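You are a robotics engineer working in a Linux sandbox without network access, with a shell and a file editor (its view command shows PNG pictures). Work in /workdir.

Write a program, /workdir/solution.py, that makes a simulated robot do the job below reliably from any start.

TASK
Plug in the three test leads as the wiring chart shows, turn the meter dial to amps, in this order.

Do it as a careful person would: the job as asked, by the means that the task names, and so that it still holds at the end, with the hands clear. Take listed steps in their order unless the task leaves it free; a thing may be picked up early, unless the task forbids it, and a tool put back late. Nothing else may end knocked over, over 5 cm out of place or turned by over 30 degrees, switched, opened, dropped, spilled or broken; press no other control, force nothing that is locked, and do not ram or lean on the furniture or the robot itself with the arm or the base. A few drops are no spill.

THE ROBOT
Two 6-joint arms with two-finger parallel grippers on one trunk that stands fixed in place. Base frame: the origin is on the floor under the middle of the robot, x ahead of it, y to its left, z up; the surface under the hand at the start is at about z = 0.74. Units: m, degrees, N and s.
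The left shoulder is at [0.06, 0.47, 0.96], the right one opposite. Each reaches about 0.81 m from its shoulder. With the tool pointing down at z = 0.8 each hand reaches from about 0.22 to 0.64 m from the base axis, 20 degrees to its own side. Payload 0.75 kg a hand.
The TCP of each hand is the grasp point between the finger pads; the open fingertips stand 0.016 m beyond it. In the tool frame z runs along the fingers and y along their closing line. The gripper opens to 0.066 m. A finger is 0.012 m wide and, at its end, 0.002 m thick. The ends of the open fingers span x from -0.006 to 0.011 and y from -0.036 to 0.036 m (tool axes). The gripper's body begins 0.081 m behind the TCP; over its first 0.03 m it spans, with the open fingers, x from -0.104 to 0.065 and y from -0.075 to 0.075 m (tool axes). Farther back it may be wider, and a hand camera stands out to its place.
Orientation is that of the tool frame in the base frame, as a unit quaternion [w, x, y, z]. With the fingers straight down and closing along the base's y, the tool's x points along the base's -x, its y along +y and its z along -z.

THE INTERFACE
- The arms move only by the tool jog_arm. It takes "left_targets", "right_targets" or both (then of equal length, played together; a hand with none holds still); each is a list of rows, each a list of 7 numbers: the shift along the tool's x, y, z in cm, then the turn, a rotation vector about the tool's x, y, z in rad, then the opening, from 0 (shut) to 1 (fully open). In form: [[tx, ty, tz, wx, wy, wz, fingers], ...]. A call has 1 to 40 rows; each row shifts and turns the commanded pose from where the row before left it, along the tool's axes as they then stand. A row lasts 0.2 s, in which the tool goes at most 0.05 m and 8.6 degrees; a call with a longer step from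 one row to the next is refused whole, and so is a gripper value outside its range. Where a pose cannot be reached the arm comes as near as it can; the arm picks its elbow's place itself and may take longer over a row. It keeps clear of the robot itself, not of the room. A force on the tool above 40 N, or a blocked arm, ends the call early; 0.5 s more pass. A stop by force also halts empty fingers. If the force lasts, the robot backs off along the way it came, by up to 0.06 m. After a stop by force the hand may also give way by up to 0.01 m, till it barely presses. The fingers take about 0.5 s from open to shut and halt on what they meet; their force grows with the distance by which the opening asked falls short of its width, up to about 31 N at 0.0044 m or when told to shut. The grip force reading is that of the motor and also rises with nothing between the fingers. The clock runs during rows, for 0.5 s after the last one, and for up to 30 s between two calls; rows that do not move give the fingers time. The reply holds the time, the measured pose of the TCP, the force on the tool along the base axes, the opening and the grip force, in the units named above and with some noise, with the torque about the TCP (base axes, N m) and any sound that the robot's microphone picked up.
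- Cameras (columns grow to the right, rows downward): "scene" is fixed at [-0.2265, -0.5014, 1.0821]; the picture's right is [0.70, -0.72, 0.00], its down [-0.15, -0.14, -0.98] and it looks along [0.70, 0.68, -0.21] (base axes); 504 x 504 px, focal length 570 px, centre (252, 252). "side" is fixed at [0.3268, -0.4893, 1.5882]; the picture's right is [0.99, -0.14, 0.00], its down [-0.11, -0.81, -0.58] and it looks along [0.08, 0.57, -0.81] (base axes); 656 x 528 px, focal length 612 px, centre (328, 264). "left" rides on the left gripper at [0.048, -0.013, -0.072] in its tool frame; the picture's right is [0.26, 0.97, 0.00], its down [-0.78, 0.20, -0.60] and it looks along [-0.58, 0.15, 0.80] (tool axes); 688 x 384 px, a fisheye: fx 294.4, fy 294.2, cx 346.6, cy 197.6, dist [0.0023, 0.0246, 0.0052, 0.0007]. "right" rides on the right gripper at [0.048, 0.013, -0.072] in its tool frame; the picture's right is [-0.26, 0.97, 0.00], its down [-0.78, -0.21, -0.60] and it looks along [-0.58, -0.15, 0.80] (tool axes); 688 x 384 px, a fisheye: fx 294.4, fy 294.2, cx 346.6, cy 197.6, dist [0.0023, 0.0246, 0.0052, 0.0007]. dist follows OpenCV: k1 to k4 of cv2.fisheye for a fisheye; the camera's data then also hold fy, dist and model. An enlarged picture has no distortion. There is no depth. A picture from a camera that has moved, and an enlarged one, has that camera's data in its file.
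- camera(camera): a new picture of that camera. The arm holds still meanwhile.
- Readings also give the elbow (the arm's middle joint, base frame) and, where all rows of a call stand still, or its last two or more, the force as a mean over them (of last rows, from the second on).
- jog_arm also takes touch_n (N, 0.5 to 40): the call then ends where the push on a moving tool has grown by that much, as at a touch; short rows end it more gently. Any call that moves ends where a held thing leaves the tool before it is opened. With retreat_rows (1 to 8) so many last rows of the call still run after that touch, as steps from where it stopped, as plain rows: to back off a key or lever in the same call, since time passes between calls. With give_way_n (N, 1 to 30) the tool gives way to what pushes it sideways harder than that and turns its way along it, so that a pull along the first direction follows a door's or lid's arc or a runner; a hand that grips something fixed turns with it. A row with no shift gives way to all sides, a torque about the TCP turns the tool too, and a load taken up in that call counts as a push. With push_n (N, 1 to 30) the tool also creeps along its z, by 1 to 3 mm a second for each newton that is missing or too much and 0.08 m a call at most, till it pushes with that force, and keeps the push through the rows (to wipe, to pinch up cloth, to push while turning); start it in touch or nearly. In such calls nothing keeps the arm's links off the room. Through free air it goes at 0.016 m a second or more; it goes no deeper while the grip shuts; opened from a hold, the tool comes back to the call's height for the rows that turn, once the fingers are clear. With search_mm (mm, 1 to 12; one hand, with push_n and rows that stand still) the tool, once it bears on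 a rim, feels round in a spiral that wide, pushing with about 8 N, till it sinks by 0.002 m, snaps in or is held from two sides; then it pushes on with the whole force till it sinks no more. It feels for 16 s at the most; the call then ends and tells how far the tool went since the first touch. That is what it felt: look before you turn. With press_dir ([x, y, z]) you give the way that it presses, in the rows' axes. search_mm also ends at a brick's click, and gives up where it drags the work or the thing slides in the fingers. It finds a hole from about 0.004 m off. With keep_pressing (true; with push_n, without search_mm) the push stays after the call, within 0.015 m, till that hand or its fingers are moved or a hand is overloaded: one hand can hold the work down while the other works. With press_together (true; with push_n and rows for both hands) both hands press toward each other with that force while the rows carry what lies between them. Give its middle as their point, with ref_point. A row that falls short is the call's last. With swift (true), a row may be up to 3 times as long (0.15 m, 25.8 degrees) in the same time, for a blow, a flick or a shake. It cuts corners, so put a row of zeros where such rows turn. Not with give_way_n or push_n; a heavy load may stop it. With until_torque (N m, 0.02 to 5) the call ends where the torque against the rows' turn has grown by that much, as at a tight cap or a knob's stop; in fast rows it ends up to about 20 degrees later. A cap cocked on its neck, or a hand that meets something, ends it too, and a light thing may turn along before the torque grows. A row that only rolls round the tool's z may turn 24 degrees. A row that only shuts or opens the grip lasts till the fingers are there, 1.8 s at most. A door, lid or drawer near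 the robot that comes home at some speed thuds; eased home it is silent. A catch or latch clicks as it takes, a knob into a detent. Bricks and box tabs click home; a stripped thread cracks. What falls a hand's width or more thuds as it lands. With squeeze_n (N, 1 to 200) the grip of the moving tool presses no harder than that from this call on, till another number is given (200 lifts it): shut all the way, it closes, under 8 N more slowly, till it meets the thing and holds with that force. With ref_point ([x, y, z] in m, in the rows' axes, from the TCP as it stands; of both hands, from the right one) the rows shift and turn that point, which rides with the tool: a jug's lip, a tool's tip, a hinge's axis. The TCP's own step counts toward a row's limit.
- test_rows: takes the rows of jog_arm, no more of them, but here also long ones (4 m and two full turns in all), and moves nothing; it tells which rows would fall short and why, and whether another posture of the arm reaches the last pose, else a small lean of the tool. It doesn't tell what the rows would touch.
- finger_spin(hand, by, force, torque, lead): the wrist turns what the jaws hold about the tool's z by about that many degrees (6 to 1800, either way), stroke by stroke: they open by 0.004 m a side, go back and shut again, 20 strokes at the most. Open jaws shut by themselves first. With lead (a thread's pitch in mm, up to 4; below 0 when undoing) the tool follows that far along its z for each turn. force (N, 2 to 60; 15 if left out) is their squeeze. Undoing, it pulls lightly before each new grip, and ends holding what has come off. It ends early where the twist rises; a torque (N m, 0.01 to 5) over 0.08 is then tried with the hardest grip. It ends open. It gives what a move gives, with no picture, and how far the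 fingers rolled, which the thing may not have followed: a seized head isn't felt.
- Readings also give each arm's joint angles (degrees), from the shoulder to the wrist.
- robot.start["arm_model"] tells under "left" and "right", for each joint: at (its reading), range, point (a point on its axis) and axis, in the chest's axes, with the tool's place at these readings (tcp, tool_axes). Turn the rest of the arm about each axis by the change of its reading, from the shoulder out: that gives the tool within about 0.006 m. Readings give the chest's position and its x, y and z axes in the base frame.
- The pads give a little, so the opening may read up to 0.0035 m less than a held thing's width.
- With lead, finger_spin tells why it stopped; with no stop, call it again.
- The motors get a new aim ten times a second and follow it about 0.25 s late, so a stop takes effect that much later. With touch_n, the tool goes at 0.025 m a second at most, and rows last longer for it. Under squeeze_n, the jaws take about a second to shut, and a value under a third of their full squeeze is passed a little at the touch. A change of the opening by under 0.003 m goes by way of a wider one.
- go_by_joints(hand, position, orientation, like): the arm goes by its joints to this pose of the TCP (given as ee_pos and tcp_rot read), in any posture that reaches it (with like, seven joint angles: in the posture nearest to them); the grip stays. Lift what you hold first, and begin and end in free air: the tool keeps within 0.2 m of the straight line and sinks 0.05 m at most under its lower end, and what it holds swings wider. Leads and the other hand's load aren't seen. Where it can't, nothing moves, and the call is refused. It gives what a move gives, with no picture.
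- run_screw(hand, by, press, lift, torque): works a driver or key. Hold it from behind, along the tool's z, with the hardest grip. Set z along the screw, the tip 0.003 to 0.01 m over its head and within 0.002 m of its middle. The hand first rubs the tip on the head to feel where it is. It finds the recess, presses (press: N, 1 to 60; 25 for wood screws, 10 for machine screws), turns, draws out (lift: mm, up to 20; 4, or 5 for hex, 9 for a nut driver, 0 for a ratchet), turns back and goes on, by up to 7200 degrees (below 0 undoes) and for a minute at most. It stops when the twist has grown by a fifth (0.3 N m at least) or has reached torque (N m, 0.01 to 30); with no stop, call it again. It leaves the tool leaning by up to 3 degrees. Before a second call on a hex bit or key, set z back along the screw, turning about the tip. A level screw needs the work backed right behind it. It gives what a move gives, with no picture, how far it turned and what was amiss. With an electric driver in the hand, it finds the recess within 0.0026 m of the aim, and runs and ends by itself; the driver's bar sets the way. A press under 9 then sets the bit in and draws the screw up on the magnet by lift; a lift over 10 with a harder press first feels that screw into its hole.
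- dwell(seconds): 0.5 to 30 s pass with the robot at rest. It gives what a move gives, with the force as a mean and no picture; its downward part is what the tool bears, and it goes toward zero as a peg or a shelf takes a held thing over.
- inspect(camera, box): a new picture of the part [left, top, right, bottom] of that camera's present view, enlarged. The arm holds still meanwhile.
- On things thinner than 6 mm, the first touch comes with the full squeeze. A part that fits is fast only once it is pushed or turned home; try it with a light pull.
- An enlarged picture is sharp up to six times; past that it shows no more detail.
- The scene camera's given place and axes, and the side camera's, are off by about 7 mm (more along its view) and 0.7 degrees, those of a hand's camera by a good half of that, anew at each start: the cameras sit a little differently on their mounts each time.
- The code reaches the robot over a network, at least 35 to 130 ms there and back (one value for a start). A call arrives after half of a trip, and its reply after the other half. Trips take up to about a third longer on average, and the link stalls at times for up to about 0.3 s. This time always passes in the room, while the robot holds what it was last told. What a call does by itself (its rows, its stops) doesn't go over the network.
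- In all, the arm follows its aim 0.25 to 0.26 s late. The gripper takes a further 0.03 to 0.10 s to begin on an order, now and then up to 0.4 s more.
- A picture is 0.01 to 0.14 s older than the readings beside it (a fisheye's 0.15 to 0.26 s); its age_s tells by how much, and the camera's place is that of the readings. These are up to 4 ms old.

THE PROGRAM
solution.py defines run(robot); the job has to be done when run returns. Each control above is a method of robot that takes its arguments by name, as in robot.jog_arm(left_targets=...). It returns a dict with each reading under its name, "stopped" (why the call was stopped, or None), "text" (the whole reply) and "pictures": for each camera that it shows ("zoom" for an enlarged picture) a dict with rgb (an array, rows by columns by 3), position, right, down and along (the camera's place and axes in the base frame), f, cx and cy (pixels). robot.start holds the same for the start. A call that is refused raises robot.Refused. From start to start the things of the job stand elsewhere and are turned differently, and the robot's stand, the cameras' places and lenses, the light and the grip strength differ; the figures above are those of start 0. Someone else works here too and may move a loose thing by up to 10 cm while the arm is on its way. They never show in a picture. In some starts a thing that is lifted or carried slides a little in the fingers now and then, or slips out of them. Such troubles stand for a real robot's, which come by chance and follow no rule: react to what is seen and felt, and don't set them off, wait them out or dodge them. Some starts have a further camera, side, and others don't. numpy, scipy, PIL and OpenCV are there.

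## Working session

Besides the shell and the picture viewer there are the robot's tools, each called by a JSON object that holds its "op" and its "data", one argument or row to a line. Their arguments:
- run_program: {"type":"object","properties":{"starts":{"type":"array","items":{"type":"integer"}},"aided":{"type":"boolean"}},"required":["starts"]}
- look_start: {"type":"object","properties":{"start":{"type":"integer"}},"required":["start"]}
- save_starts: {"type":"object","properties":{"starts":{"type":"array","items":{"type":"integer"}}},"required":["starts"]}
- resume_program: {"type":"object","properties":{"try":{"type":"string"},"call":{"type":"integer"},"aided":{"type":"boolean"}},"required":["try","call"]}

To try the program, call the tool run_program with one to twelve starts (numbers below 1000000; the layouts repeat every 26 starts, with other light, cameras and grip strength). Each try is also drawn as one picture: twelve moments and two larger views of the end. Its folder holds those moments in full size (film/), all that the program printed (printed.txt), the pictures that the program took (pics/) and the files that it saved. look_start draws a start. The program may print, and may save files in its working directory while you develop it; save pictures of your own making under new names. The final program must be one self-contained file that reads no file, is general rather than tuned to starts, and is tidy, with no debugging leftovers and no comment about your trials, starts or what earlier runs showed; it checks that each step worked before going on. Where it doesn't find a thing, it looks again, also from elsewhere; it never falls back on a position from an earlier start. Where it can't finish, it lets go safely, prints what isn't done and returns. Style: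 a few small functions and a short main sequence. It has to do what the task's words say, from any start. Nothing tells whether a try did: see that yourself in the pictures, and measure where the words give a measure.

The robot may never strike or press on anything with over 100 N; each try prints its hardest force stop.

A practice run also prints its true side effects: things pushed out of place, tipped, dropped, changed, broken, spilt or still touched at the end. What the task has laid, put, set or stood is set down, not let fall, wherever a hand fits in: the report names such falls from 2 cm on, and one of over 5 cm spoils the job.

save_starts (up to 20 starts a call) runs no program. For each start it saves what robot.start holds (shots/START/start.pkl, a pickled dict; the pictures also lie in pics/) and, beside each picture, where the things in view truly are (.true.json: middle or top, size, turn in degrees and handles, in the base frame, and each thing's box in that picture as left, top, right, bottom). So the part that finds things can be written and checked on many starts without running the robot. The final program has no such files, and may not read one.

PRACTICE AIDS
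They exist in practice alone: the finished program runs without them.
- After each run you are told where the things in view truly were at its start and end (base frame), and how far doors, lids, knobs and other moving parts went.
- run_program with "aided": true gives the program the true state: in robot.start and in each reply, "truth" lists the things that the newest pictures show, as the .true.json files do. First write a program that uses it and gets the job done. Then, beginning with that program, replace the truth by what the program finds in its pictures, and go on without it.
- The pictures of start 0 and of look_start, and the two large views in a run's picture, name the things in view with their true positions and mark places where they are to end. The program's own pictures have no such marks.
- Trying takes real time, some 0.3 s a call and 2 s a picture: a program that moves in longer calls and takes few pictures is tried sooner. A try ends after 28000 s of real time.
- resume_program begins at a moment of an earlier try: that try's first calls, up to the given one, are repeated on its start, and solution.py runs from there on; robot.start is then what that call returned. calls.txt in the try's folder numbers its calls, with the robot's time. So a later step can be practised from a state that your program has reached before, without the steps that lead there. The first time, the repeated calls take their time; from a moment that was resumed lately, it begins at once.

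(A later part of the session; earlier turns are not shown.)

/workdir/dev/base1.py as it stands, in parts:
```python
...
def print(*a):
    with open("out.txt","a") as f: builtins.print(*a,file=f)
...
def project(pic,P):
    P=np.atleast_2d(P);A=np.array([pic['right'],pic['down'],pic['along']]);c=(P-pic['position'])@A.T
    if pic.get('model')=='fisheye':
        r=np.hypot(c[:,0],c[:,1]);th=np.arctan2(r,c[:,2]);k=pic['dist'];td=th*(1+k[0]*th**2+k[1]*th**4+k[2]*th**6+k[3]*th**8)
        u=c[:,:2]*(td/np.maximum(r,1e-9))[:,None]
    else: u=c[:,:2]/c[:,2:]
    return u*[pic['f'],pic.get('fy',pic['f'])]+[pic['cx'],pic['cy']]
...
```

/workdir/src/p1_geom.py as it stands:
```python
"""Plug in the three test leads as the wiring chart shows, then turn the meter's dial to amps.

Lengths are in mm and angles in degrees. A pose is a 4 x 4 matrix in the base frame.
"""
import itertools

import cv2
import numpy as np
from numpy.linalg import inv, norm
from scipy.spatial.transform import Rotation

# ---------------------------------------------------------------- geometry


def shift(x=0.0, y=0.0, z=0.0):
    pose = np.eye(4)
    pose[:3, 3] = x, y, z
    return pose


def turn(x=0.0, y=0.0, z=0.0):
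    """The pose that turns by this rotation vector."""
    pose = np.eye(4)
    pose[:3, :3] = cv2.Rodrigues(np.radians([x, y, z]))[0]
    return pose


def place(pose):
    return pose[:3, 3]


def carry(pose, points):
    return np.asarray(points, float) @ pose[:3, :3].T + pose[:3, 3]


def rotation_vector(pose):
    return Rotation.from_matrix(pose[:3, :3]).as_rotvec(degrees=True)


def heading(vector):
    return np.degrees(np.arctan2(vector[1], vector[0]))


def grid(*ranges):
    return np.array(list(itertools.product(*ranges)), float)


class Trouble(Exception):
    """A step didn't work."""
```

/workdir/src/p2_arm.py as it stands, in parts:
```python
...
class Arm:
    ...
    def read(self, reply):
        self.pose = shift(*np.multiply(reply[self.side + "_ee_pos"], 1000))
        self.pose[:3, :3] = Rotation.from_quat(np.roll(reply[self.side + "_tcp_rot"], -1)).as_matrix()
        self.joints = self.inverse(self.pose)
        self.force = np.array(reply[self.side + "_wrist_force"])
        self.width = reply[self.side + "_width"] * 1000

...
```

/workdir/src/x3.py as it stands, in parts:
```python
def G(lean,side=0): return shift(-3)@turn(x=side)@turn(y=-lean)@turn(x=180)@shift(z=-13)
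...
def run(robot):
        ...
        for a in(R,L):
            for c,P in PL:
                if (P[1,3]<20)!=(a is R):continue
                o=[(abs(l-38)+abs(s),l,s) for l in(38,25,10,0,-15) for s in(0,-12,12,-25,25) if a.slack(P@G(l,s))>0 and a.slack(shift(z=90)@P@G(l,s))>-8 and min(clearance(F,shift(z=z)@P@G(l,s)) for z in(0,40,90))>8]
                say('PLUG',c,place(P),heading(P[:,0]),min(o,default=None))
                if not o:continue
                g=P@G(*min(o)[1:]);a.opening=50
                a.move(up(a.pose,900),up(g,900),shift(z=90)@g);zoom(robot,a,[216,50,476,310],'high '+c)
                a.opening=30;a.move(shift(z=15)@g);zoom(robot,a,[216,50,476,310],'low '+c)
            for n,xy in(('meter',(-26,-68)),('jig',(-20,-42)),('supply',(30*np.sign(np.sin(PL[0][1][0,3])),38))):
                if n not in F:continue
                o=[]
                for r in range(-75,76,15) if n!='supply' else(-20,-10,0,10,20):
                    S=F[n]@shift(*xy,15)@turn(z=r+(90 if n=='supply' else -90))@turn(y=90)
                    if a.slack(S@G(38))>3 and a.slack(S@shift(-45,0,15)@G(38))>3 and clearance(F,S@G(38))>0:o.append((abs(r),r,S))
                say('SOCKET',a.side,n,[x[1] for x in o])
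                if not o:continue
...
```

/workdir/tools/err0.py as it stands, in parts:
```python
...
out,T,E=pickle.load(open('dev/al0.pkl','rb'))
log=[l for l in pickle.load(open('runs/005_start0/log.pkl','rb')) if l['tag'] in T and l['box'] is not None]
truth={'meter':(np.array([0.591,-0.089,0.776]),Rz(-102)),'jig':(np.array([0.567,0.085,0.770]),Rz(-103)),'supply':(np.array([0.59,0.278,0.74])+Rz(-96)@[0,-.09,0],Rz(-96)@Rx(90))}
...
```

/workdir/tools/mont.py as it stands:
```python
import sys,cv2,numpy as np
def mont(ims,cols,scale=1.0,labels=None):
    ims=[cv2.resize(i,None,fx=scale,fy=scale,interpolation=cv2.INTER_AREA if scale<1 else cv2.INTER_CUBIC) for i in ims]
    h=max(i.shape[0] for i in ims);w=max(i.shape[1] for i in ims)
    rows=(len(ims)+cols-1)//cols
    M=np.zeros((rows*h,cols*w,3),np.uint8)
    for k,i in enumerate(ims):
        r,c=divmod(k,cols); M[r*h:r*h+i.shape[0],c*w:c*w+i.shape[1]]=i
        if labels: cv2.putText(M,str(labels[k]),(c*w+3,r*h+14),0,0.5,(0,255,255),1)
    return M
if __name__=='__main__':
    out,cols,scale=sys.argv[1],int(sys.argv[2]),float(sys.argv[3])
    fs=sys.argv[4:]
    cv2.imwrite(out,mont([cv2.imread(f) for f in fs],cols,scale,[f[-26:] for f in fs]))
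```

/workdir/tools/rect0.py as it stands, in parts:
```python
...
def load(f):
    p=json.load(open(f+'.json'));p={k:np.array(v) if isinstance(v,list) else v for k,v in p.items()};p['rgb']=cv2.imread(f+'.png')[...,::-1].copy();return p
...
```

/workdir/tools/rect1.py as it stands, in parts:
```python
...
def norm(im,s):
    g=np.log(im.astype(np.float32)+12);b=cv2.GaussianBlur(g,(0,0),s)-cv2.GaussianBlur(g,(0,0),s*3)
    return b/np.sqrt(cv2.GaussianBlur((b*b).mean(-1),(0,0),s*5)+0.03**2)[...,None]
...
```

View /workdir/v/a.png

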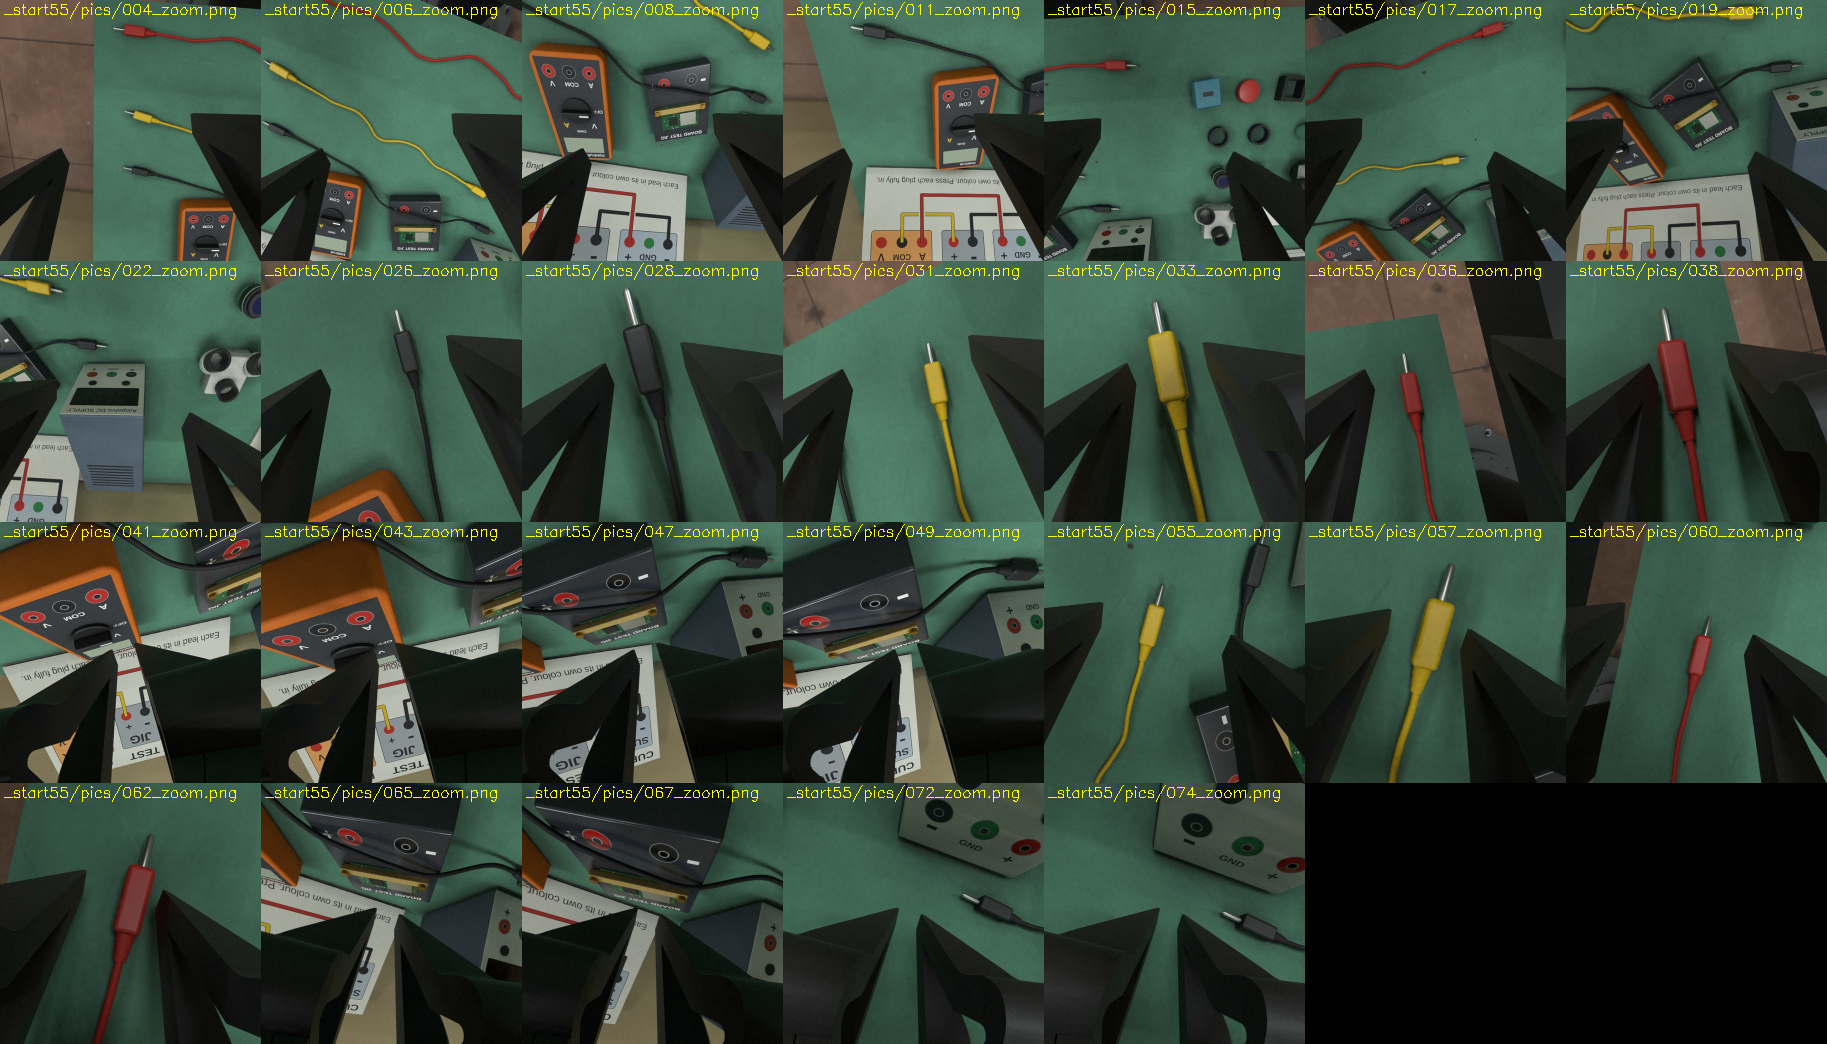

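```bash
cd /workdir && sed -i 's/a.move(shift(z=15)@g)/a.move(shift(z=22)@g)/' src/x3.py && cat src/p1_geom.py src/p2_arm.py src/dbg.py src/x3.py > solution.py
```

```text
(no output)
```

{"op": "run_program", "data": {
  "starts": [57,61,66,73,77,85],
  "aided": true
}}

```text
start 57: the program ran to its end; ended at 105 s after 57 calls; force stops 0; side effects: none; picture: runs/016_start57/film.png
truly, at the start (base frame, m): red test lead middle [0.305, 0.002, 0.743]; red banana plug middle [0.305, 0.264, 0.746], turned -85.0 degrees; red banana plug middle [0.304, -0.26, 0.746], turned -106.0 degrees; yellow test lead middle [0.475, -0.122, 0.743]; yellow banana plug middle [0.474, 0.075, 0.746], turned 19.0 degrees; yellow banana plug middle [0.493, -0.318, 0.746], turned 150.0 degrees; black test lead middle [0.439, -0.135, 0.743]; black banana plug middle [0.425, 0.082, 0.746], turned -73.0 degrees; black banana plug middle [0.454, -0.351, 0.746], turned -108.0 degrees; meter dial middle [0.557, -0.192, 0.782], turned to 0.0 degrees (shut 0.0, open 135.0); bench supply middle [0.619, 0.101, 0.81], turned -116.0 degrees; teal microscope camera middle [0.353, 0.298, 0.759], turned -84.0 degrees; rubber eye cup middle [0.422, 0.322, 0.747], turned -90.0 degrees; eyepiece middle [0.488, 0.322, 0.764], turned -90.0 degrees; orange multimeter middle [0.569, -0.192, 0.758], turned -90.0 degrees; test jig middle [0.63, -0.051, 0.759], turned -88.0 degrees
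truly, at the end (base frame, m): red test lead middle [0.305, 0.002, 0.743]; red banana plug middle [0.305, 0.264, 0.746], turned -85.0 degrees; red banana plug middle [0.304, -0.26, 0.746], turned -106.0 degrees; yellow test lead middle [0.475, -0.122, 0.743]; yellow banana plug middle [0.474, 0.075, 0.746], turned 19.0 degrees; yellow banana plug middle [0.493, -0.318, 0.746], turned 150.0 degrees; black test lead middle [0.439, -0.135, 0.743]; black banana plug middle [0.425, 0.082, 0.746], turned -73.0 degrees; black banana plug middle [0.454, -0.351, 0.746], turned -108.0 degrees; meter dial middle [0.557, -0.192, 0.782], turned to 0.0 degrees (shut 0.0, open 135.0); short spacer middle [0.353, 0.436, 0.751], turned -97.0 degrees; red column knob middle [0.353, 0.367, 0.748], turned -90.0 degrees; long spacer middle [0.353, 0.506, 0.76], turned -85.0 degrees; teal microscope camera middle [0.353, 0.298, 0.759], turned -84.0 degrees; camera adapter middle [0.422, 0.472, 0.761], turned -90.0 degrees; rubber eye cup middle [0.422, 0.392, 0.747], turned -90.0 degrees
truly, parts that move: meter dial turns from 0 (shut) to 135 (open) degrees: 0 at the start, 0 to 0 on the way, 0 at the end

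start 61: the program ran to its end; ended at 120 s after 70 calls; force stops 0; side effects: none; picture: runs/016_start61/film.png
truly, at the start (base frame, m): red test lead middle [0.329, 0.057, 0.743]; red banana plug middle [0.298, 0.316, 0.746], turned -140.0 degrees; red banana plug middle [0.368, -0.203, 0.746], turned -35.0 degrees; yellow test lead middle [0.353, 0.043, 0.744]; yellow banana plug middle [0.369, 0.239, 0.746], turned -43.0 degrees; yellow banana plug middle [0.324, -0.152, 0.746], turned -136.0 degrees; black test lead middle [0.389, 0.094, 0.743]; black banana plug middle [0.406, 0.31, 0.746], turned -83.0 degrees; black banana plug middle [0.373, -0.123, 0.746], turned -116.0 degrees; meter dial middle [0.536, -0.131, 0.782], turned to 0.0 degrees (shut 0.0, open 135.0); bench supply middle [0.561, 0.243, 0.81], turned -59.0 degrees; teal microscope camera middle [0.303, 0.398, 0.759], turned -84.0 degrees; orange multimeter middle [0.547, -0.134, 0.758], turned -103.0 degrees; test jig middle [0.573, 0.037, 0.759], turned -63.0 degrees; rubber eye cup middle [0.372, 0.422, 0.747], turned -90.0 degrees; eyepiece middle [0.438, 0.422, 0.764], turned -90.0 degrees
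truly, at the end (base frame, m): red test lead middle [0.329, 0.057, 0.743]; red banana plug middle [0.298, 0.316, 0.746], turned -140.0 degrees; red banana plug middle [0.368, -0.203, 0.746], turned -35.0 degrees; yellow test lead middle [0.353, 0.043, 0.744]; yellow banana plug middle [0.369, 0.239, 0.746], turned -43.0 degrees; yellow banana plug middle [0.324, -0.152, 0.746], turned -136.0 degrees; black test lead middle [0.389, 0.094, 0.743]; black banana plug middle [0.406, 0.31, 0.746], turned -83.0 degrees; black banana plug middle [0.373, -0.123, 0.746], turned -116.0 degrees; meter dial middle [0.536, -0.131, 0.782], turned to 0.0 degrees (shut 0.0, open 135.0); teal microscope camera middle [0.303, 0.398, 0.759], turned -84.0 degrees; red column knob middle [0.303, 0.467, 0.748], turned -90.0 degrees; rubber eye cup middle [0.372, 0.422, 0.747], turned -90.0 degrees; short spacer middle [0.303, 0.535, 0.751], turned -97.0 degrees; eyepiece middle [0.438, 0.422, 0.764], turned -90.0 degrees; rubber eye cup middle [0.372, 0.492, 0.747], turned -90.0 degrees
truly, parts that move: meter dial turns from 0 (shut) to 135 (open) degrees: 0 at the start, 0 to 0 on the way, 0 at the end

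start 66: the program ran to its end; ended at 115 s after 63 calls; force stops 0; side effects: none; picture: runs/016_start66/film.png
truly, at the start (base frame, m): red test lead middle [0.286, 0.112, 0.743]; red banana plug middle [0.255, 0.372, 0.746], turned -56.0 degrees; red banana plug middle [0.318, -0.148, 0.746], turned -110.0 degrees; yellow test lead middle [0.286, 0.052, 0.745]; yellow banana plug middle [0.314, 0.241, 0.746], turned -62.0 degrees; yellow banana plug middle [0.265, -0.14, 0.746], turned -104.0 degrees; black test lead middle [0.462, 0.203, 0.743]; black banana plug middle [0.51, 0.415, 0.746], turned -89.0 degrees; black banana plug middle [0.416, -0.009, 0.746], turned -125.0 degrees; meter dial middle [0.54, -0.069, 0.782], turned to 0.0 degrees (shut 0.0, open 135.0); test jig middle [0.522, 0.11, 0.759], turned -81.0 degrees; bench supply middle [0.579, 0.278, 0.81], turned -96.0 degrees; orange multimeter middle [0.552, -0.072, 0.758], turned -105.0 degrees; teal microscope camera middle [0.303, 0.498, 0.759], turned -84.0 degrees
truly, at the end (base frame, m): red test lead middle [0.286, 0.112, 0.743]; red banana plug middle [0.255, 0.372, 0.746], turned -56.0 degrees; red banana plug middle [0.318, -0.148, 0.746], turned -110.0 degrees; yellow test lead middle [0.286, 0.052, 0.745]; yellow banana plug middle [0.314, 0.241, 0.746], turned -62.0 degrees; yellow banana plug middle [0.265, -0.14, 0.746], turned -104.0 degrees; black test lead middle [0.462, 0.203, 0.743]; black banana plug middle [0.51, 0.415, 0.746], turned -89.0 degrees; black banana plug middle [0.416, -0.009, 0.746], turned -125.0 degrees; meter dial middle [0.54, -0.069, 0.782], turned to 0.0 degrees (shut 0.0, open 135.0); teal microscope camera middle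 [0.303, 0.498, 0.759], turned -84.0 degrees; rubber eye cup middle [0.372, 0.522, 0.747], turned -90.0 degrees; red column knob middle [0.303, 0.567, 0.748], turned -90.0 degrees; eyepiece middle [0.438, 0.522, 0.764], turned -90.0 degrees; rubber eye cup middle [0.372, 0.592, 0.747], turned -90.0 degrees; short spacer middle [0.303, 0.636, 0.751], turned -97.0 degrees
truly, parts that move: meter dial turns from 0 (shut) to 135 (open) degrees: 0 at the start, 0 to 0 on the way, 0 at the end

start 73: the program ran to its end; ended at 116 s after 65 calls; force stops 0; side effects: none; picture: runs/016_start73/film.png
truly, at the start (base frame, m): red test lead middle [0.232, -0.03, 0.743]; red banana plug middle [0.22, 0.232, 0.746], turned -82.0 degrees; red banana plug middle [0.245, -0.292, 0.746], turned -103.0 degrees; yellow test lead middle [0.354, -0.094, 0.743]; yellow banana plug middle [0.363, 0.103, 0.746], turned -75.0 degrees; yellow banana plug middle [0.346, -0.291, 0.746], turned -105.0 degrees; black test lead middle [0.39, -0.079, 0.743]; black banana plug middle [0.4, 0.138, 0.746], turned -79.0 degrees; black banana plug middle [0.381, -0.296, 0.746], turned -115.0 degrees; meter dial middle [0.512, -0.255, 0.782], turned to 0.0 degrees (shut 0.0, open 135.0); test jig middle [0.516, -0.095, 0.759], turned -96.0 degrees; bench supply middle [0.572, 0.133, 0.81], turned -74.0 degrees; teal microscope camera middle [0.303, 0.298, 0.759], turned -84.0 degrees; rubber eye cup middle [0.372, 0.322, 0.747], turned -90.0 degrees; eyepiece middle [0.438, 0.322, 0.764], turned -90.0 degrees; orange multimeter middle [0.524, -0.256, 0.758], turned -94.0 degrees
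truly, at the end (base frame, m): red test lead middle [0.232, -0.03, 0.743]; red banana plug middle [0.22, 0.232, 0.746], turned -82.0 degrees; red banana plug middle [0.245, -0.292, 0.746], turned -103.0 degrees; yellow test lead middle [0.354, -0.094, 0.743]; yellow banana plug middle [0.363, 0.103, 0.746], turned -75.0 degrees; yellow banana plug middle [0.346, -0.291, 0.746], turned -105.0 degrees; black test lead middle [0.39, -0.079, 0.743]; black banana plug middle [0.4, 0.138, 0.746], turned -79.0 degrees; black banana plug middle [0.381, -0.296, 0.746], turned -115.0 degrees; meter dial middle [0.512, -0.255, 0.782], turned to 0.0 degrees (shut 0.0, open 135.0); short spacer middle [0.303, 0.435, 0.751], turned -97.0 degrees; red column knob middle [0.303, 0.367, 0.748], turned -90.0 degrees; long spacer middle [0.303, 0.505, 0.76], turned -85.0 degrees; teal microscope camera middle [0.303, 0.298, 0.759], turned -84.0 degrees; camera adapter middle [0.372, 0.472, 0.761], turned -90.0 degrees; rubber eye cup middle [0.372, 0.392, 0.747], turned -90.0 degrees
truly, parts that move: meter dial turns from 0 (shut) to 135 (open) degrees: 0 at the start, 0 to 0 on the way, 0 at the end

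start 77: the program ran to its end; ended at 98 s after 57 calls; force stops 0; side effects: none; picture: runs/016_start77/film.png
truly, at the start (base frame, m): red test lead middle [0.372, -0.007, 0.743]; red banana plug middle [0.449, 0.244, 0.746], turned 155.0 degrees; red banana plug middle [0.329, -0.266, 0.746], turned 126.0 degrees; yellow test lead middle [0.375, 0.009, 0.743]; yellow banana plug middle [0.398, 0.205, 0.746], turned -79.0 degrees; yellow banana plug middle [0.351, -0.187, 0.746], turned -110.0 degrees; black test lead middle [0.482, -0.028, 0.743]; black banana plug middle [0.513, 0.187, 0.746], turned -85.0 degrees; black banana plug middle [0.452, -0.243, 0.746], turned -120.0 degrees; meter dial middle [0.596, -0.254, 0.782], turned to 0.0 degrees (shut 0.0, open 135.0); bench supply middle [0.603, 0.082, 0.81], turned -95.0 degrees; teal microscope camera middle [0.353, 0.298, 0.759], turned -84.0 degrees; test jig middle [0.557, -0.079, 0.759], turned -68.0 degrees; rubber eye cup middle [0.422, 0.322, 0.747], turned -90.0 degrees
truly, at the end (base frame, m): red test lead middle [0.372, -0.007, 0.743]; red banana plug middle [0.449, 0.244, 0.746], turned 155.0 degrees; red banana plug middle [0.329, -0.266, 0.746], turned 126.0 degrees; yellow test lead middle [0.375, 0.009, 0.743]; yellow banana plug middle [0.398, 0.205, 0.746], turned -79.0 degrees; yellow banana plug middle [0.351, -0.187, 0.746], turned -110.0 degrees; black test lead middle [0.482, -0.028, 0.743]; black banana plug middle [0.513, 0.187, 0.746], turned -85.0 degrees; black banana plug middle [0.452, -0.243, 0.746], turned -120.0 degrees; meter dial middle [0.596, -0.254, 0.782], turned to 0.0 degrees (shut 0.0, open 135.0); short spacer middle [0.353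, 0.435, 0.751], turned -97.0 degrees; red column knob middle [0.353, 0.367, 0.748], turned -90.0 degrees; long spacer middle [0.353, 0.505, 0.76], turned -85.0 degrees; teal microscope camera middle [0.353, 0.298, 0.759], turned -84.0 degrees; camera adapter middle [0.422, 0.472, 0.761], turned -90.0 degrees; rubber eye cup middle [0.422, 0.392, 0.747], turned -90.0 degrees
truly, parts that move: meter dial turns from 0 (shut) to 135 (open) degrees: 0 at the start, 0 to 0 on the way, 0 at the end

start 85: the program ran to its end; ended at 103 s after 57 calls; force stops 0; side effects: none; picture: runs/016_start85/film.png
truly, at the start (base frame, m): red test lead middle [0.316, 0.098, 0.743]; red banana plug middle [0.303, 0.359, 0.746], turned -82.0 degrees; red banana plug middle [0.328, -0.164, 0.746], turned -103.0 degrees; yellow test lead middle [0.449, 0.2, 0.743]; yellow banana plug middle [0.418, 0.394, 0.746], turned -61.0 degrees; yellow banana plug middle [0.468, 0.004, 0.746], turned -85.0 degrees; black test lead middle [0.443, 0.09, 0.744]; black banana plug middle [0.464, 0.305, 0.746], turned -63.0 degrees; black banana plug middle [0.406, -0.123, 0.746], turned 178.0 degrees; meter dial middle [0.567, -0.128, 0.782], turned to 0.0 degrees (shut 0.0, open 135.0); orange multimeter middle [0.578, -0.131, 0.758], turned -103.0 degrees; bench supply middle [0.597, 0.271, 0.81], turned -72.0 degrees; test jig middle [0.578, 0.089, 0.759], turned -55.0 degrees; teal microscope camera middle [0.353, 0.448, 0.759], turned -84.0 degrees
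truly, at the end (base frame, m): red test lead middle [0.316, 0.098, 0.743]; red banana plug middle [0.303, 0.359, 0.746], turned -82.0 degrees; red banana plug middle [0.328, -0.164, 0.746], turned -103.0 degrees; yellow test lead middle [0.449, 0.2, 0.743]; yellow banana plug middle [0.418, 0.394, 0.746], turned -61.0 degrees; yellow banana plug middle [0.468, 0.004, 0.746], turned -85.0 degrees; black test lead middle [0.443, 0.09, 0.744]; black banana plug middle [0.464, 0.305, 0.746], turned -63.0 degrees; black banana plug middle [0.406, -0.123, 0.746], turned 178.0 degrees; meter dial middle [0.567, -0.128, 0.782], turned to 0.0 degrees (shut 0.0, open 135.0); teal microscope camera middle [0.353, 0.448, 0.759], turned -84.0 degrees; red column knob middle [0.353, 0.517, 0.748], turned -90.0 degrees; rubber eye cup middle [0.422, 0.472, 0.747], turned -90.0 degrees; short spacer middle [0.353, 0.585, 0.751], turned -97.0 degrees; eyepiece middle [0.488, 0.472, 0.764], turned -90.0 degrees; rubber eye cup middle [0.422, 0.542, 0.747], turned -90.0 degrees
truly, parts that move: meter dial turns from 0 (shut) to 135 (open) degrees: 0 at the start, 0 to 0 on the way, 0 at the end
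```

```bash
cd /workdir; for D in runs/016*; do grep -v "^   #" $D/out.txt | grep PLUG | cut -c6- | sed -E 's/\.[0-9]{4,}//' | tr '\n' ';'; echo; grep "^   #" $D/out.txt | grep -v " pic " | grep "\['" | cut -c1-300; done; python3 - <<'E'
import cv2,sys
sys.path.insert(0,'tools')
from mont import mont
ims=[cv2.imread(f'dev/face_{n}.png') for n in('meter','jig','supply')]
cv2.imwrite('v/a.png',mont(ims,3,0.4))
E
```

```text
black [ 454. -351.  746.] -85 (12, 38, 12);yellow [ 493. -318.  746.] -87 (13, 25, 0);red [ 304. -260.  746.] -92 (0, 38, 0);black [425.  82. 746.] 94 (38, 25, -25);yellow [474.  75. 746.] 92 None;red [305. 264. 746.] 90.0 (0, 38, 0);
black [ 373. -123.  746.] -94 (12, 38, 12);yellow [ 324. -152.  746.] -96 (0, 38, 0);red [ 368. -203.  746.] -81 (0, 38, 0);black [406. 310. 746.] 85 (38, 0, 0);yellow [369. 239. 746.] 85 (0, 38, 0);red [298. 316. 746.] 98 (0, 38, 0);
black [416.  -9. 746.] -102 (38, 0, 0);yellow [ 265. -140.  746.] -98 (0, 38, 0);red [ 318. -148.  746.] -83 (0, 38, 0);black [510. 415. 746.] 77 None;yellow [314. 241. 746.] 72 (0, 38, 0);red [255. 372. 746.] 98 (0, 38, 0);
black [ 381. -296.  746.] -92 (12, 38, 12);yellow [ 346. -291.  746.] -92 (0, 38, 0);red [ 245. -292.  746.] -87 (25, 25, -12);black [400. 138. 746.] 87 (12, 38, -12);yellow [363. 103. 746.] 87 (12, 38, -12);red [220. 232. 746.] 92 (38, 25, 25);
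black [ 452. -243.  746.] -98 (13, 25, 0);yellow [ 351. -187.  746.] -96 (0, 38, 0);red [ 329. -266.  746.] -102 (0, 38, 0);black [513. 187. 746.] 81 None;yellow [398. 205. 746.] 83 (0, 38, 0);red [449. 244. 746.] 77 (12, 38, -12);
black [ 406. -123.  746.] -96 (13, 25, 0);yellow [468.   4. 746.] -90.0 (63, 0, 25);red [ 328. -164.  746.] -87 (0, 38, 0);black [464. 305. 746.] 90.0 None;yellow [418. 394. 746.] 98 (0, 38, 0);red [303. 359. 746.] 94 (0, 38, 0);
```

View /workdir/v/a.png

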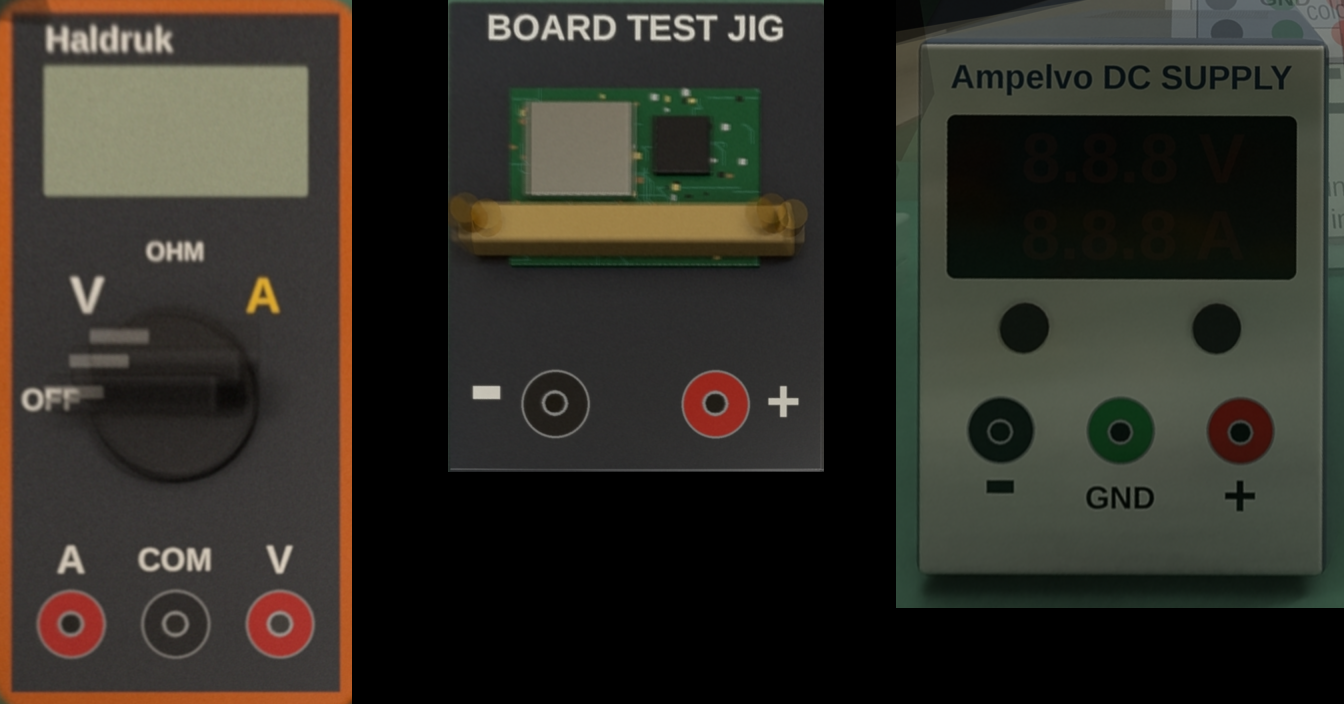

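```bash
cd /workdir && cat > src/p3_vision.py <<'E'
# ---------------------------------------------------------------- what the things look like

GREEN, ORANGE, BRASS, WHITE = (75, 130, 100), (190, 90, 25), (170, 135, 60), (205, 200, 190)
GREY, LIGHT, DARK, BLUE = (62, 62, 64), (140, 145, 130), (35, 34, 32), (75, 90, 105)
COLOURS = {"black": (40, 40, 40), "yellow": (190, 155, 30), "red": (165, 40, 38)}
SOCKETS = {"supply": {"-": (-30, 38), "GND": (0, 38), "+": (30, 38)},
           "jig": {"-": (-20, -42), "+": (20, -42)},
           "meter": {"A": (-26, -68), "COM": (0, -68), "V": (26, -68)}}
CIRCLE = np.array([turn(z=angle)[:3, 0] for angle in range(0, 360, 10)])
BALL = np.vstack([carry(turn(x=angle), CIRCLE[::3]) for angle in range(0, 180, 30)])


def patch(colour, left, right, bottom, top, heights=(0,)):
    return [(colour, grid((left, right), (bottom, top), heights))]


def disc(colour, x, y, radius, z=0):
    return [(colour, CIRCLE * radius + (x, y, z))]


def cross(colour, x, y):
    return patch(colour, x - 3.8, x + 3.8, y - 0.8, y + 0.8) + patch(colour, x - 0.8, x + 0.8, y - 3.8, y + 3.8)


def sockets(device, colours, line):
    return [part for centre, colour in zip(SOCKETS[device].values(), colours)
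            for paint, radius in ((line, 8.55), (colour, 8.15), (line, 3.25), (DARK, 2.7))
            for part in disc(paint, *centre, radius)]


def cone(*rings):
    return np.vstack([carry(shift(x) @ turn(y=90), CIRCLE * radius) for x, radius in rings])


def rounded(corners, radius):
    return (corners[:, None] + BALL * radius).reshape(-1, 3)


# A look is the colour behind a thing, the part of its x-y plane that is compared, and its convex parts.
Look = collections.namedtuple("Look", "ground window parts")
FACES = {
    "supply": Look(GREEN, (-54, 54, 0, 138),
                   patch(LIGHT, -50.5, 50.5, 2, 135) + patch(DARK, -43.7, 43.7, 76, 117)
                   + patch(BLUE, -42.5, 42.5, 123.5, 129.5) + disc(DARK, -24, 63.7, 6.2) + disc(DARK, 24, 63.7, 6.2)
                   + patch(DARK, -33.5, -26.6, 22.5, 25.7) + cross(DARK, 30, 21.8)
                   + sockets("supply", (DARK, (35, 110, 50), COLOURS["red"]), (100, 105, 100))),
    "jig": Look(GREEN, (-52, 52, -58, 62),
                patch(GREY, -47.5, 47.5, -59, 59, (0, -30)) + patch((20, 80, 30), -31, 31, -8, 37, (2,))
                + patch(LIGHT, -28, -1, 10, 33, (4,)) + patch(BRASS, -42, 42, -5, 3, (4, 8))
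                + patch(LIGHT, -37, 37, 49, 55.4) + patch(WHITE, -40.7, -33.8, -40.8, -37.5) + cross(WHITE, 36.9, -41.4)
                + sockets("jig", (DARK, COLOURS["red"]), LIGHT)),
    "meter": Look(GREEN, (-50, 50, -90, 92),
                  patch(ORANGE, -47, 47, -91, 91, (-4, -36)) + patch(GREY, -41, 41, -85, 85)
                  + patch(LIGHT, -32.8, 32.8, 39.1, 71.3) + patch(LIGHT, -32.5, -1, 74.8, 81)
                  + sockets("meter", (COLOURS["red"], DARK, COLOURS["red"]), LIGHT)),
}
PLUGS = {name: Look(GREEN, (-37, 38, -13, 13),
                    [(LIGHT, rounded(grid((15, 29.4), [0], [0]), 1.6)), (colour, cone((-45, 1.8), (-27, 1.8))),
                     (colour, cone((-27, 2.7), (-15, 4.3))), (colour, rounded(grid((-13, 13), (-4, 4), (-4, 4)), 2))])
         for name, colour in COLOURS.items()}

# ---------------------------------------------------------------- seeing


def blur(image, sigma):
    return cv2.GaussianBlur(image, (0, 0), sigma)


def tones(rgb):
    """Brightness and two hues, on a scale on which shadows and colour casts are mere offsets."""
    return cv2.transform(np.log(np.float32(rgb) + 6), np.float32([[0.17, 0.17, 0.17], [1, -1, 0], [0, 0.6, -0.6]]))


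def texture(rgb):
    """A picture's edges, all brought to the same contrast."""
    tone = tones(rgb)
    band = blur(tone, 1.0) - blur(tone, 3.5)
    return band / np.sqrt(blur(np.einsum("ijk,ijk->ij", band, band), 5) + 0.03 ** 2)[..., None]


class View:
    """An enlarged picture, in which things are found by comparing it with drawings of them."""

    def __init__(self, picture):
        self.rgb = np.ascontiguousarray(picture["rgb"])
        self.pose = shift(*np.multiply(picture["position"], 1000))
        self.pose[:3, :3] = np.transpose([picture[axis] for axis in ("right", "down", "along")])
        self.lens = np.array([[picture["f"], 0, picture["cx"]], [0, picture["f"], picture["cy"]], [0, 0, 1]])
        self.softened = [self.rgb] + [blur(self.rgb, 0.8 * 2 ** level) for level in range(4)]

    def flatten(self, pose, window, cell):
        """The texture seen in a window of the pose's x-y plane, and which cells are in the picture."""
        left, right, bottom, top = window
        seen = inv(self.pose) @ pose
        warp = self.lens @ seen[:3, [0, 1, 3]] @ [[cell, 0, left], [0, cell, bottom], [0, 0, 1]]
        level = int(np.clip(np.log2(cell * self.lens[0, 0] / norm(place(seen))) - 0.3, 0, 4))
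        size = int((right - left) / cell), int((top - bottom) / cell)
        flags = cv2.WARP_INVERSE_MAP | cv2.INTER_LINEAR
        image = cv2.warpPerspective(self.softened[level], warp, size, flags=flags, borderMode=cv2.BORDER_REPLICATE)
        inside = cv2.warpPerspective(np.ones(self.rgb.shape[:2], np.uint8), warp, size, flags=flags)
        inside = cv2.erode(inside, np.ones((5, 5), np.uint8))
        return texture(image) * inside[..., None], inside

    def draw(self, look, pose, cell):
        """The texture that flatten would give if the thing stood at this pose."""
        left, right, bottom, top = look.window
        size = int((right - left) / cell), int((top - bottom) / cell)
        eye = place(inv(pose) @ self.pose)
        image = np.full((size[1] * 6, size[0] * 6, 3), look.ground, np.uint8)
        for colour, points in look.parts:
            flat = eye[:2] + (points - eye)[:, :2] * eye[2] / (eye[2] - points[:, 2:])
            corners = ((flat - (left, bottom)) / cell * 6 + 2.5) * 16
            cv2.fillConvexPoly(image, cv2.convexHull(np.int32(corners)), colour, shift=4)
        return texture(cv2.resize(image, size, interpolation=cv2.INTER_AREA))

    def search(self, look, guesses, reach, cell, count=1):
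        """The best few places for the thing, with each guess slid about in its own x-y plane."""
        hits, steps = [], int(reach / cell)
        window = np.add(look.window, np.array([-1, 1, -1, 1]) * steps * cell)
        for guess in guesses:
            drawing = self.draw(look, guess, cell)
            match = cv2.matchTemplate(self.flatten(guess, window, cell)[0], drawing, cv2.TM_CCORR) / norm(drawing) ** 2
            for _ in range(count):
                _, score, _, spot = cv2.minMaxLoc(match)
                hits.append((score, guess @ shift(*(np.array(spot) - steps) * cell)))
                cv2.circle(match, spot, 12, -1, -1)
        best = []
        for score, pose in sorted(hits, key=lambda hit: -hit[0]):
            if len(best) < count and all(norm(carry(pose, (20, 0, 0)) - carry(other, (20, 0, 0))) > 20 for other in best):
                best.append(pose)
        return best

    def align(self, look, guess, cells, doubt=(20, 20, 20, 5, 5, 10)):
        """Refine a pose from coarse cells to fine ones; returns how well it fits (up to 1) and the pose."""
        pose, stiffness = guess, 3 / np.square(doubt)
        for cell in cells:
            for step in range(9):
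                if step % 3 == 0:
                    drawing = self.draw(look, pose, cell)
                    energy = np.einsum("ijk,ijk->ij", drawing, drawing)
                    rows, columns = np.nonzero(blur(energy, 1.5) > 0.1)
                    points = np.c_[columns * cell + look.window[0], rows * cell + look.window[2], 0 * rows]
                    rays = points - place(inv(pose) @ self.pose)
                    along_y, along_x = (slope[rows, columns] / cell for slope in np.gradient(drawing, axis=(0, 1)))
                    along_z = -(along_x * rays[:, :1] + along_y * rays[:, 1:2]) / rays[:, 2:]
                    slides = np.stack([along_x, along_y, along_z], -1)
                    slopes = np.concatenate([slides, np.radians(np.cross(points[:, None], slides))], -1).reshape(-1, 6)
                image, inside = self.flatten(pose, look.window, cell)
                both, own = (blur(np.einsum("ijk,ijk->ij", image, other), 3) for other in (drawing, image))
                likeness = np.clip(both / np.sqrt((own + 0.05) * (blur(energy, 3) + 0.05)), 0, 1)
                weighted = slopes.T * np.repeat((likeness ** 4 * inside)[rows, columns], 3)
                drift = inv(guess) @ pose
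                pull = stiffness * np.r_[place(drift), rotation_vector(drift)]
                change = np.linalg.solve(weighted @ slopes + np.diag(stiffness),
                                         weighted @ (drawing - image)[rows, columns].ravel() - pull)
                pose = pose @ shift(*change[:3]) @ turn(*change[3:])
        return (likeness * energy).sum() / energy.sum(), pose

    def ground(self, height):
        """Where the middle of the picture meets this height."""
        ray = self.pose[:3, :3] @ inv(self.lens) @ [self.rgb.shape[1] / 2, self.rgb.shape[0] / 2, 1]
        return place(self.pose) + ray * (height - self.pose[2, 3]) / ray[2]


E
sed -i 's/^import itertools/import collections\nimport itertools/' src/p1_geom.py
cat > tools/lib.py <<'E'
import json,glob,pickle,sys,time,os
exec(''.join(open(f).read() for f in sorted(glob.glob('src/p[0-9]*.py'))))
from mont import mont
np.set_printoptions(precision=1, suppress=True, linewidth=200)
def entries(run):
    log=pickle.load(open(run+'/log.pkl','rb'))
    fs=[f for f in sorted(glob.glob(run+'/pics/*.png')) if '/000_' not in f]
    fs=fs[len(fs)-len(log):]
    for l,f in zip(log,fs): l['file']=f
    return log
def view(l):
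    p=dict(l['pic']);p['rgb']=cv2.imread(l['file'])[...,::-1];return View(p)
def tool(l):
    s=l['args']['camera'];T=shift(*np.multiply(l['state'][s+'_ee_pos'],1000));T[:3,:3]=Rotation.from_quat(np.roll(l['state'][s+'_tcp_rot'],-1)).as_matrix();return T
def truth(run):
    T=pickle.load(open(run+'/truth.pkl','rb'));F={};PL=[]
    for t in T:
        D=shift(*np.multiply(t['centre'][:2],1000),740)@turn(z=t.get('yaw',0))
        if t['name']=='bench supply':F['supply']=D@shift(y=-90)@turn(x=90)
        if t['name']=='test jig':F['jig']=D@shift(z=30)
        if t['name']=='orange multimeter':F['meter']=D@shift(z=36)
    for c in('black','yellow','red'):
        Ld=[t for t in T if t['name']==c+' test lead']
        for t in T:
            if t['name']==c+' banana plug' and Ld:
                p=np.array(t['centre'])*1000;e=min(np.array(Ld[0]['corners'])*1000,key=lambda e:norm(e-p))
                if all(norm(p-place(o))>8 for _,o in PL): PL.append((c,shift(*p)@turn(z=heading(p-e))))
    return F,PL
def proj(v,P):
    u=carry(inv(v.pose),P)@v.lens.T;return u[...,:2]/u[...,2:]
def overlay(v,items,crop=None,size=300,gain=1):
    im=cv2.convertScaleAbs(v.rgb[...,::-1],alpha=gain);o=np.zeros(2);k=size/im.shape[0]
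    if crop:
        look,pose=items[0][:2];w=look.window;u=proj(v,carry(pose,grid(w[:2],w[2:],[0])));c=(u.min(0)+u.max(0))/2;h=np.ptp(u,axis=0).max()/2*crop;o=c-h;k=size/2/h
    im=cv2.warpAffine(blur(im,max(.01,.4/k)),np.array([[k,0,-o[0]*k],[0,k,-o[1]*k]]),(size,size),flags=cv2.INTER_CUBIC)
    for it in items:
        for _,p in it[0].parts:
            cv2.polylines(im,[cv2.convexHull(np.int32((proj(v,carry(it[1],p))-o)*k*16))],True,(255,255,0),1,cv2.LINE_AA,4)
        if len(it)>2: cv2.putText(im,it[2],tuple(int(x) for x in np.clip((proj(v,place(it[1]))-o)*k+[10,0],0,size-30)),0,.45,(255,255,255))
    return im
RUNS=sorted(glob.glob('runs/015_*')+glob.glob('runs/016_*'))
E
cat > tools/t1.py <<'E'
from lib import *
ims=[];k=0
for run in RUNS:
    F,PL=truth(run);out=[]
    for l in entries(run):
        w=l['tag'].split()
        if w[0] in('high','low'):
            v=view(l);T=tool(l);P=min([p for c,p in PL if c==w[1]],key=lambda p:norm(place(p)-place(T)));t=time.time();look=PLUGS[w[1]]
            g=v.search(look,[P@turn(z=a) for a in(-10,0,10)],20,1.2)[0]
            s,Q=v.align(look,g,(1.2,.6,.3),(20,20,20,.5,.5,20));d=inv(P)@Q
            out.append(f"{w[0][0]}{w[1][0]} {s:.2f} {place(d)}");k+=1
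            if k%10==0 or s<.6: ims.append(overlay(v,[(look,Q,f'{s:.2f}')],1,400))
    print(run[-7:],' '.join(out[:8]),round(time.time()-t,2))
cv2.imwrite('v/a.png',mont(ims[:8],4))
E
python3 tools/t1.py
```

```text
start54 hb 0.72 [12.   0.9  0.3] lb 0.57 [ 4.5  1.6 -2.5] hy 0.72 [7.2 9.8 0.8] ly 0.71 [2.  6.4 0.2] hr 0.62 [12.3 10.5  5.3] lr 0.59 [6.6 8.1 5.9] hb 0.56 [  2.3 -24.4   6.8] lb 0.26 [ -7.1 -15.6   0.2] 0.12
start55 hb 0.64 [ 7.6 -2.2 -2.3] lb 0.57 [ 7.2  2.  -1.3] hy 0.78 [ 7.6 -2.2  3.8] ly 0.75 [7.6 2.  2. ] hr 0.74 [ 5.6 -3.8  1.8] lr 0.68 [5.7 1.3 2.9] hy 0.77 [0.4 4.4 1. ] ly 0.76 [-0.6  2.  -1.5] 0.11
start57 hb 0.50 [-6.  10.1  5.9] lb 0.42 [-10.2  11.4  -1.4] hy 0.77 [-0.5 10.4  4.4] ly 0.76 [-3.5  8.   4.8] hr 0.73 [-4.6 10.9  4.2] lr 0.68 [-6.1  8.5  3.3] hb 0.47 [-11.1   7.   -3.4] lb 0.50 [-9.3  8.5 -2.2] 0.11
start61 hb 0.53 [ -9.3   9.3 -11.7] lb 0.55 [-9.2  5.5 -9.8] hy 0.72 [ -7.8   8.  -12.6] ly 0.73 [ -7.4   4.7 -12.8] hr 0.79 [ -7.3   9.5 -12.6] lr 0.78 [ -8.3   5.8 -10.7] hb 0.63 [-0.2 -1.9 -8.7] lb 0.58 [-2.4  2.4 -5.9] 0.08
start66 hb 0.71 [-12.1   4.7 -12.9] lb 0.72 [-14.7   1.2  -4.8] hy 0.74 [-11.    9.9  -5.8] ly 0.77 [-11.    4.3  -5.5] hr 0.80 [-10.8  10.4  -4.6] lr 0.81 [-11.7   5.7  -4.1] hy 0.75 [-12.1  -5.1   3.3] ly 0.73 [-11.4  -2.7  -0. ] 0.09
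start73 hb 0.51 [-14.8  11.8  -6.2] lb 0.48 [-15.4   5.1  -5.8] hy 0.72 [-12.2  11.8  -7.6] ly 0.73 [-12.6   5.1  -8.3] hr 0.82 [-10.   10.2  -6. ] lr 0.85 [-11.6   4.3  -7.6] hb 0.57 [-14.9   7.6  -5.1] lb 0.55 [-12.8   5.6  -7.1] 0.11
start77 hb 0.67 [-5.  -0.2  1.1] lb 0.63 [-3.1  0.5  0.9] hy 0.63 [-5.6 -1.9  5.1] ly 0.67 [-4.3 -1.1  4.3] hr 0.84 [-4.  -2.7  2.9] lr 0.84 [-3.  -2.2  2.5] hy 0.76 [-5.1 -0.7 -3.1] ly 0.77 [-4.5 -0.1 -5. ] 0.13
start85 hb 0.68 [ 5.3  3.2 -8.4] lb 0.63 [ 3.3  3.  -8.4] hy 0.67 [  0.8   7.3 -10.1] ly 0.76 [ -3.1   6.7 -10.3] hr 0.83 [ 6.8  3.9 -4.5] lr 0.82 [ 4.8  4.3 -4.3] hy 0.76 [-9.2  6.5 -7.1] ly 0.78 [-6.5  5.2 -8.3] 0.12
```

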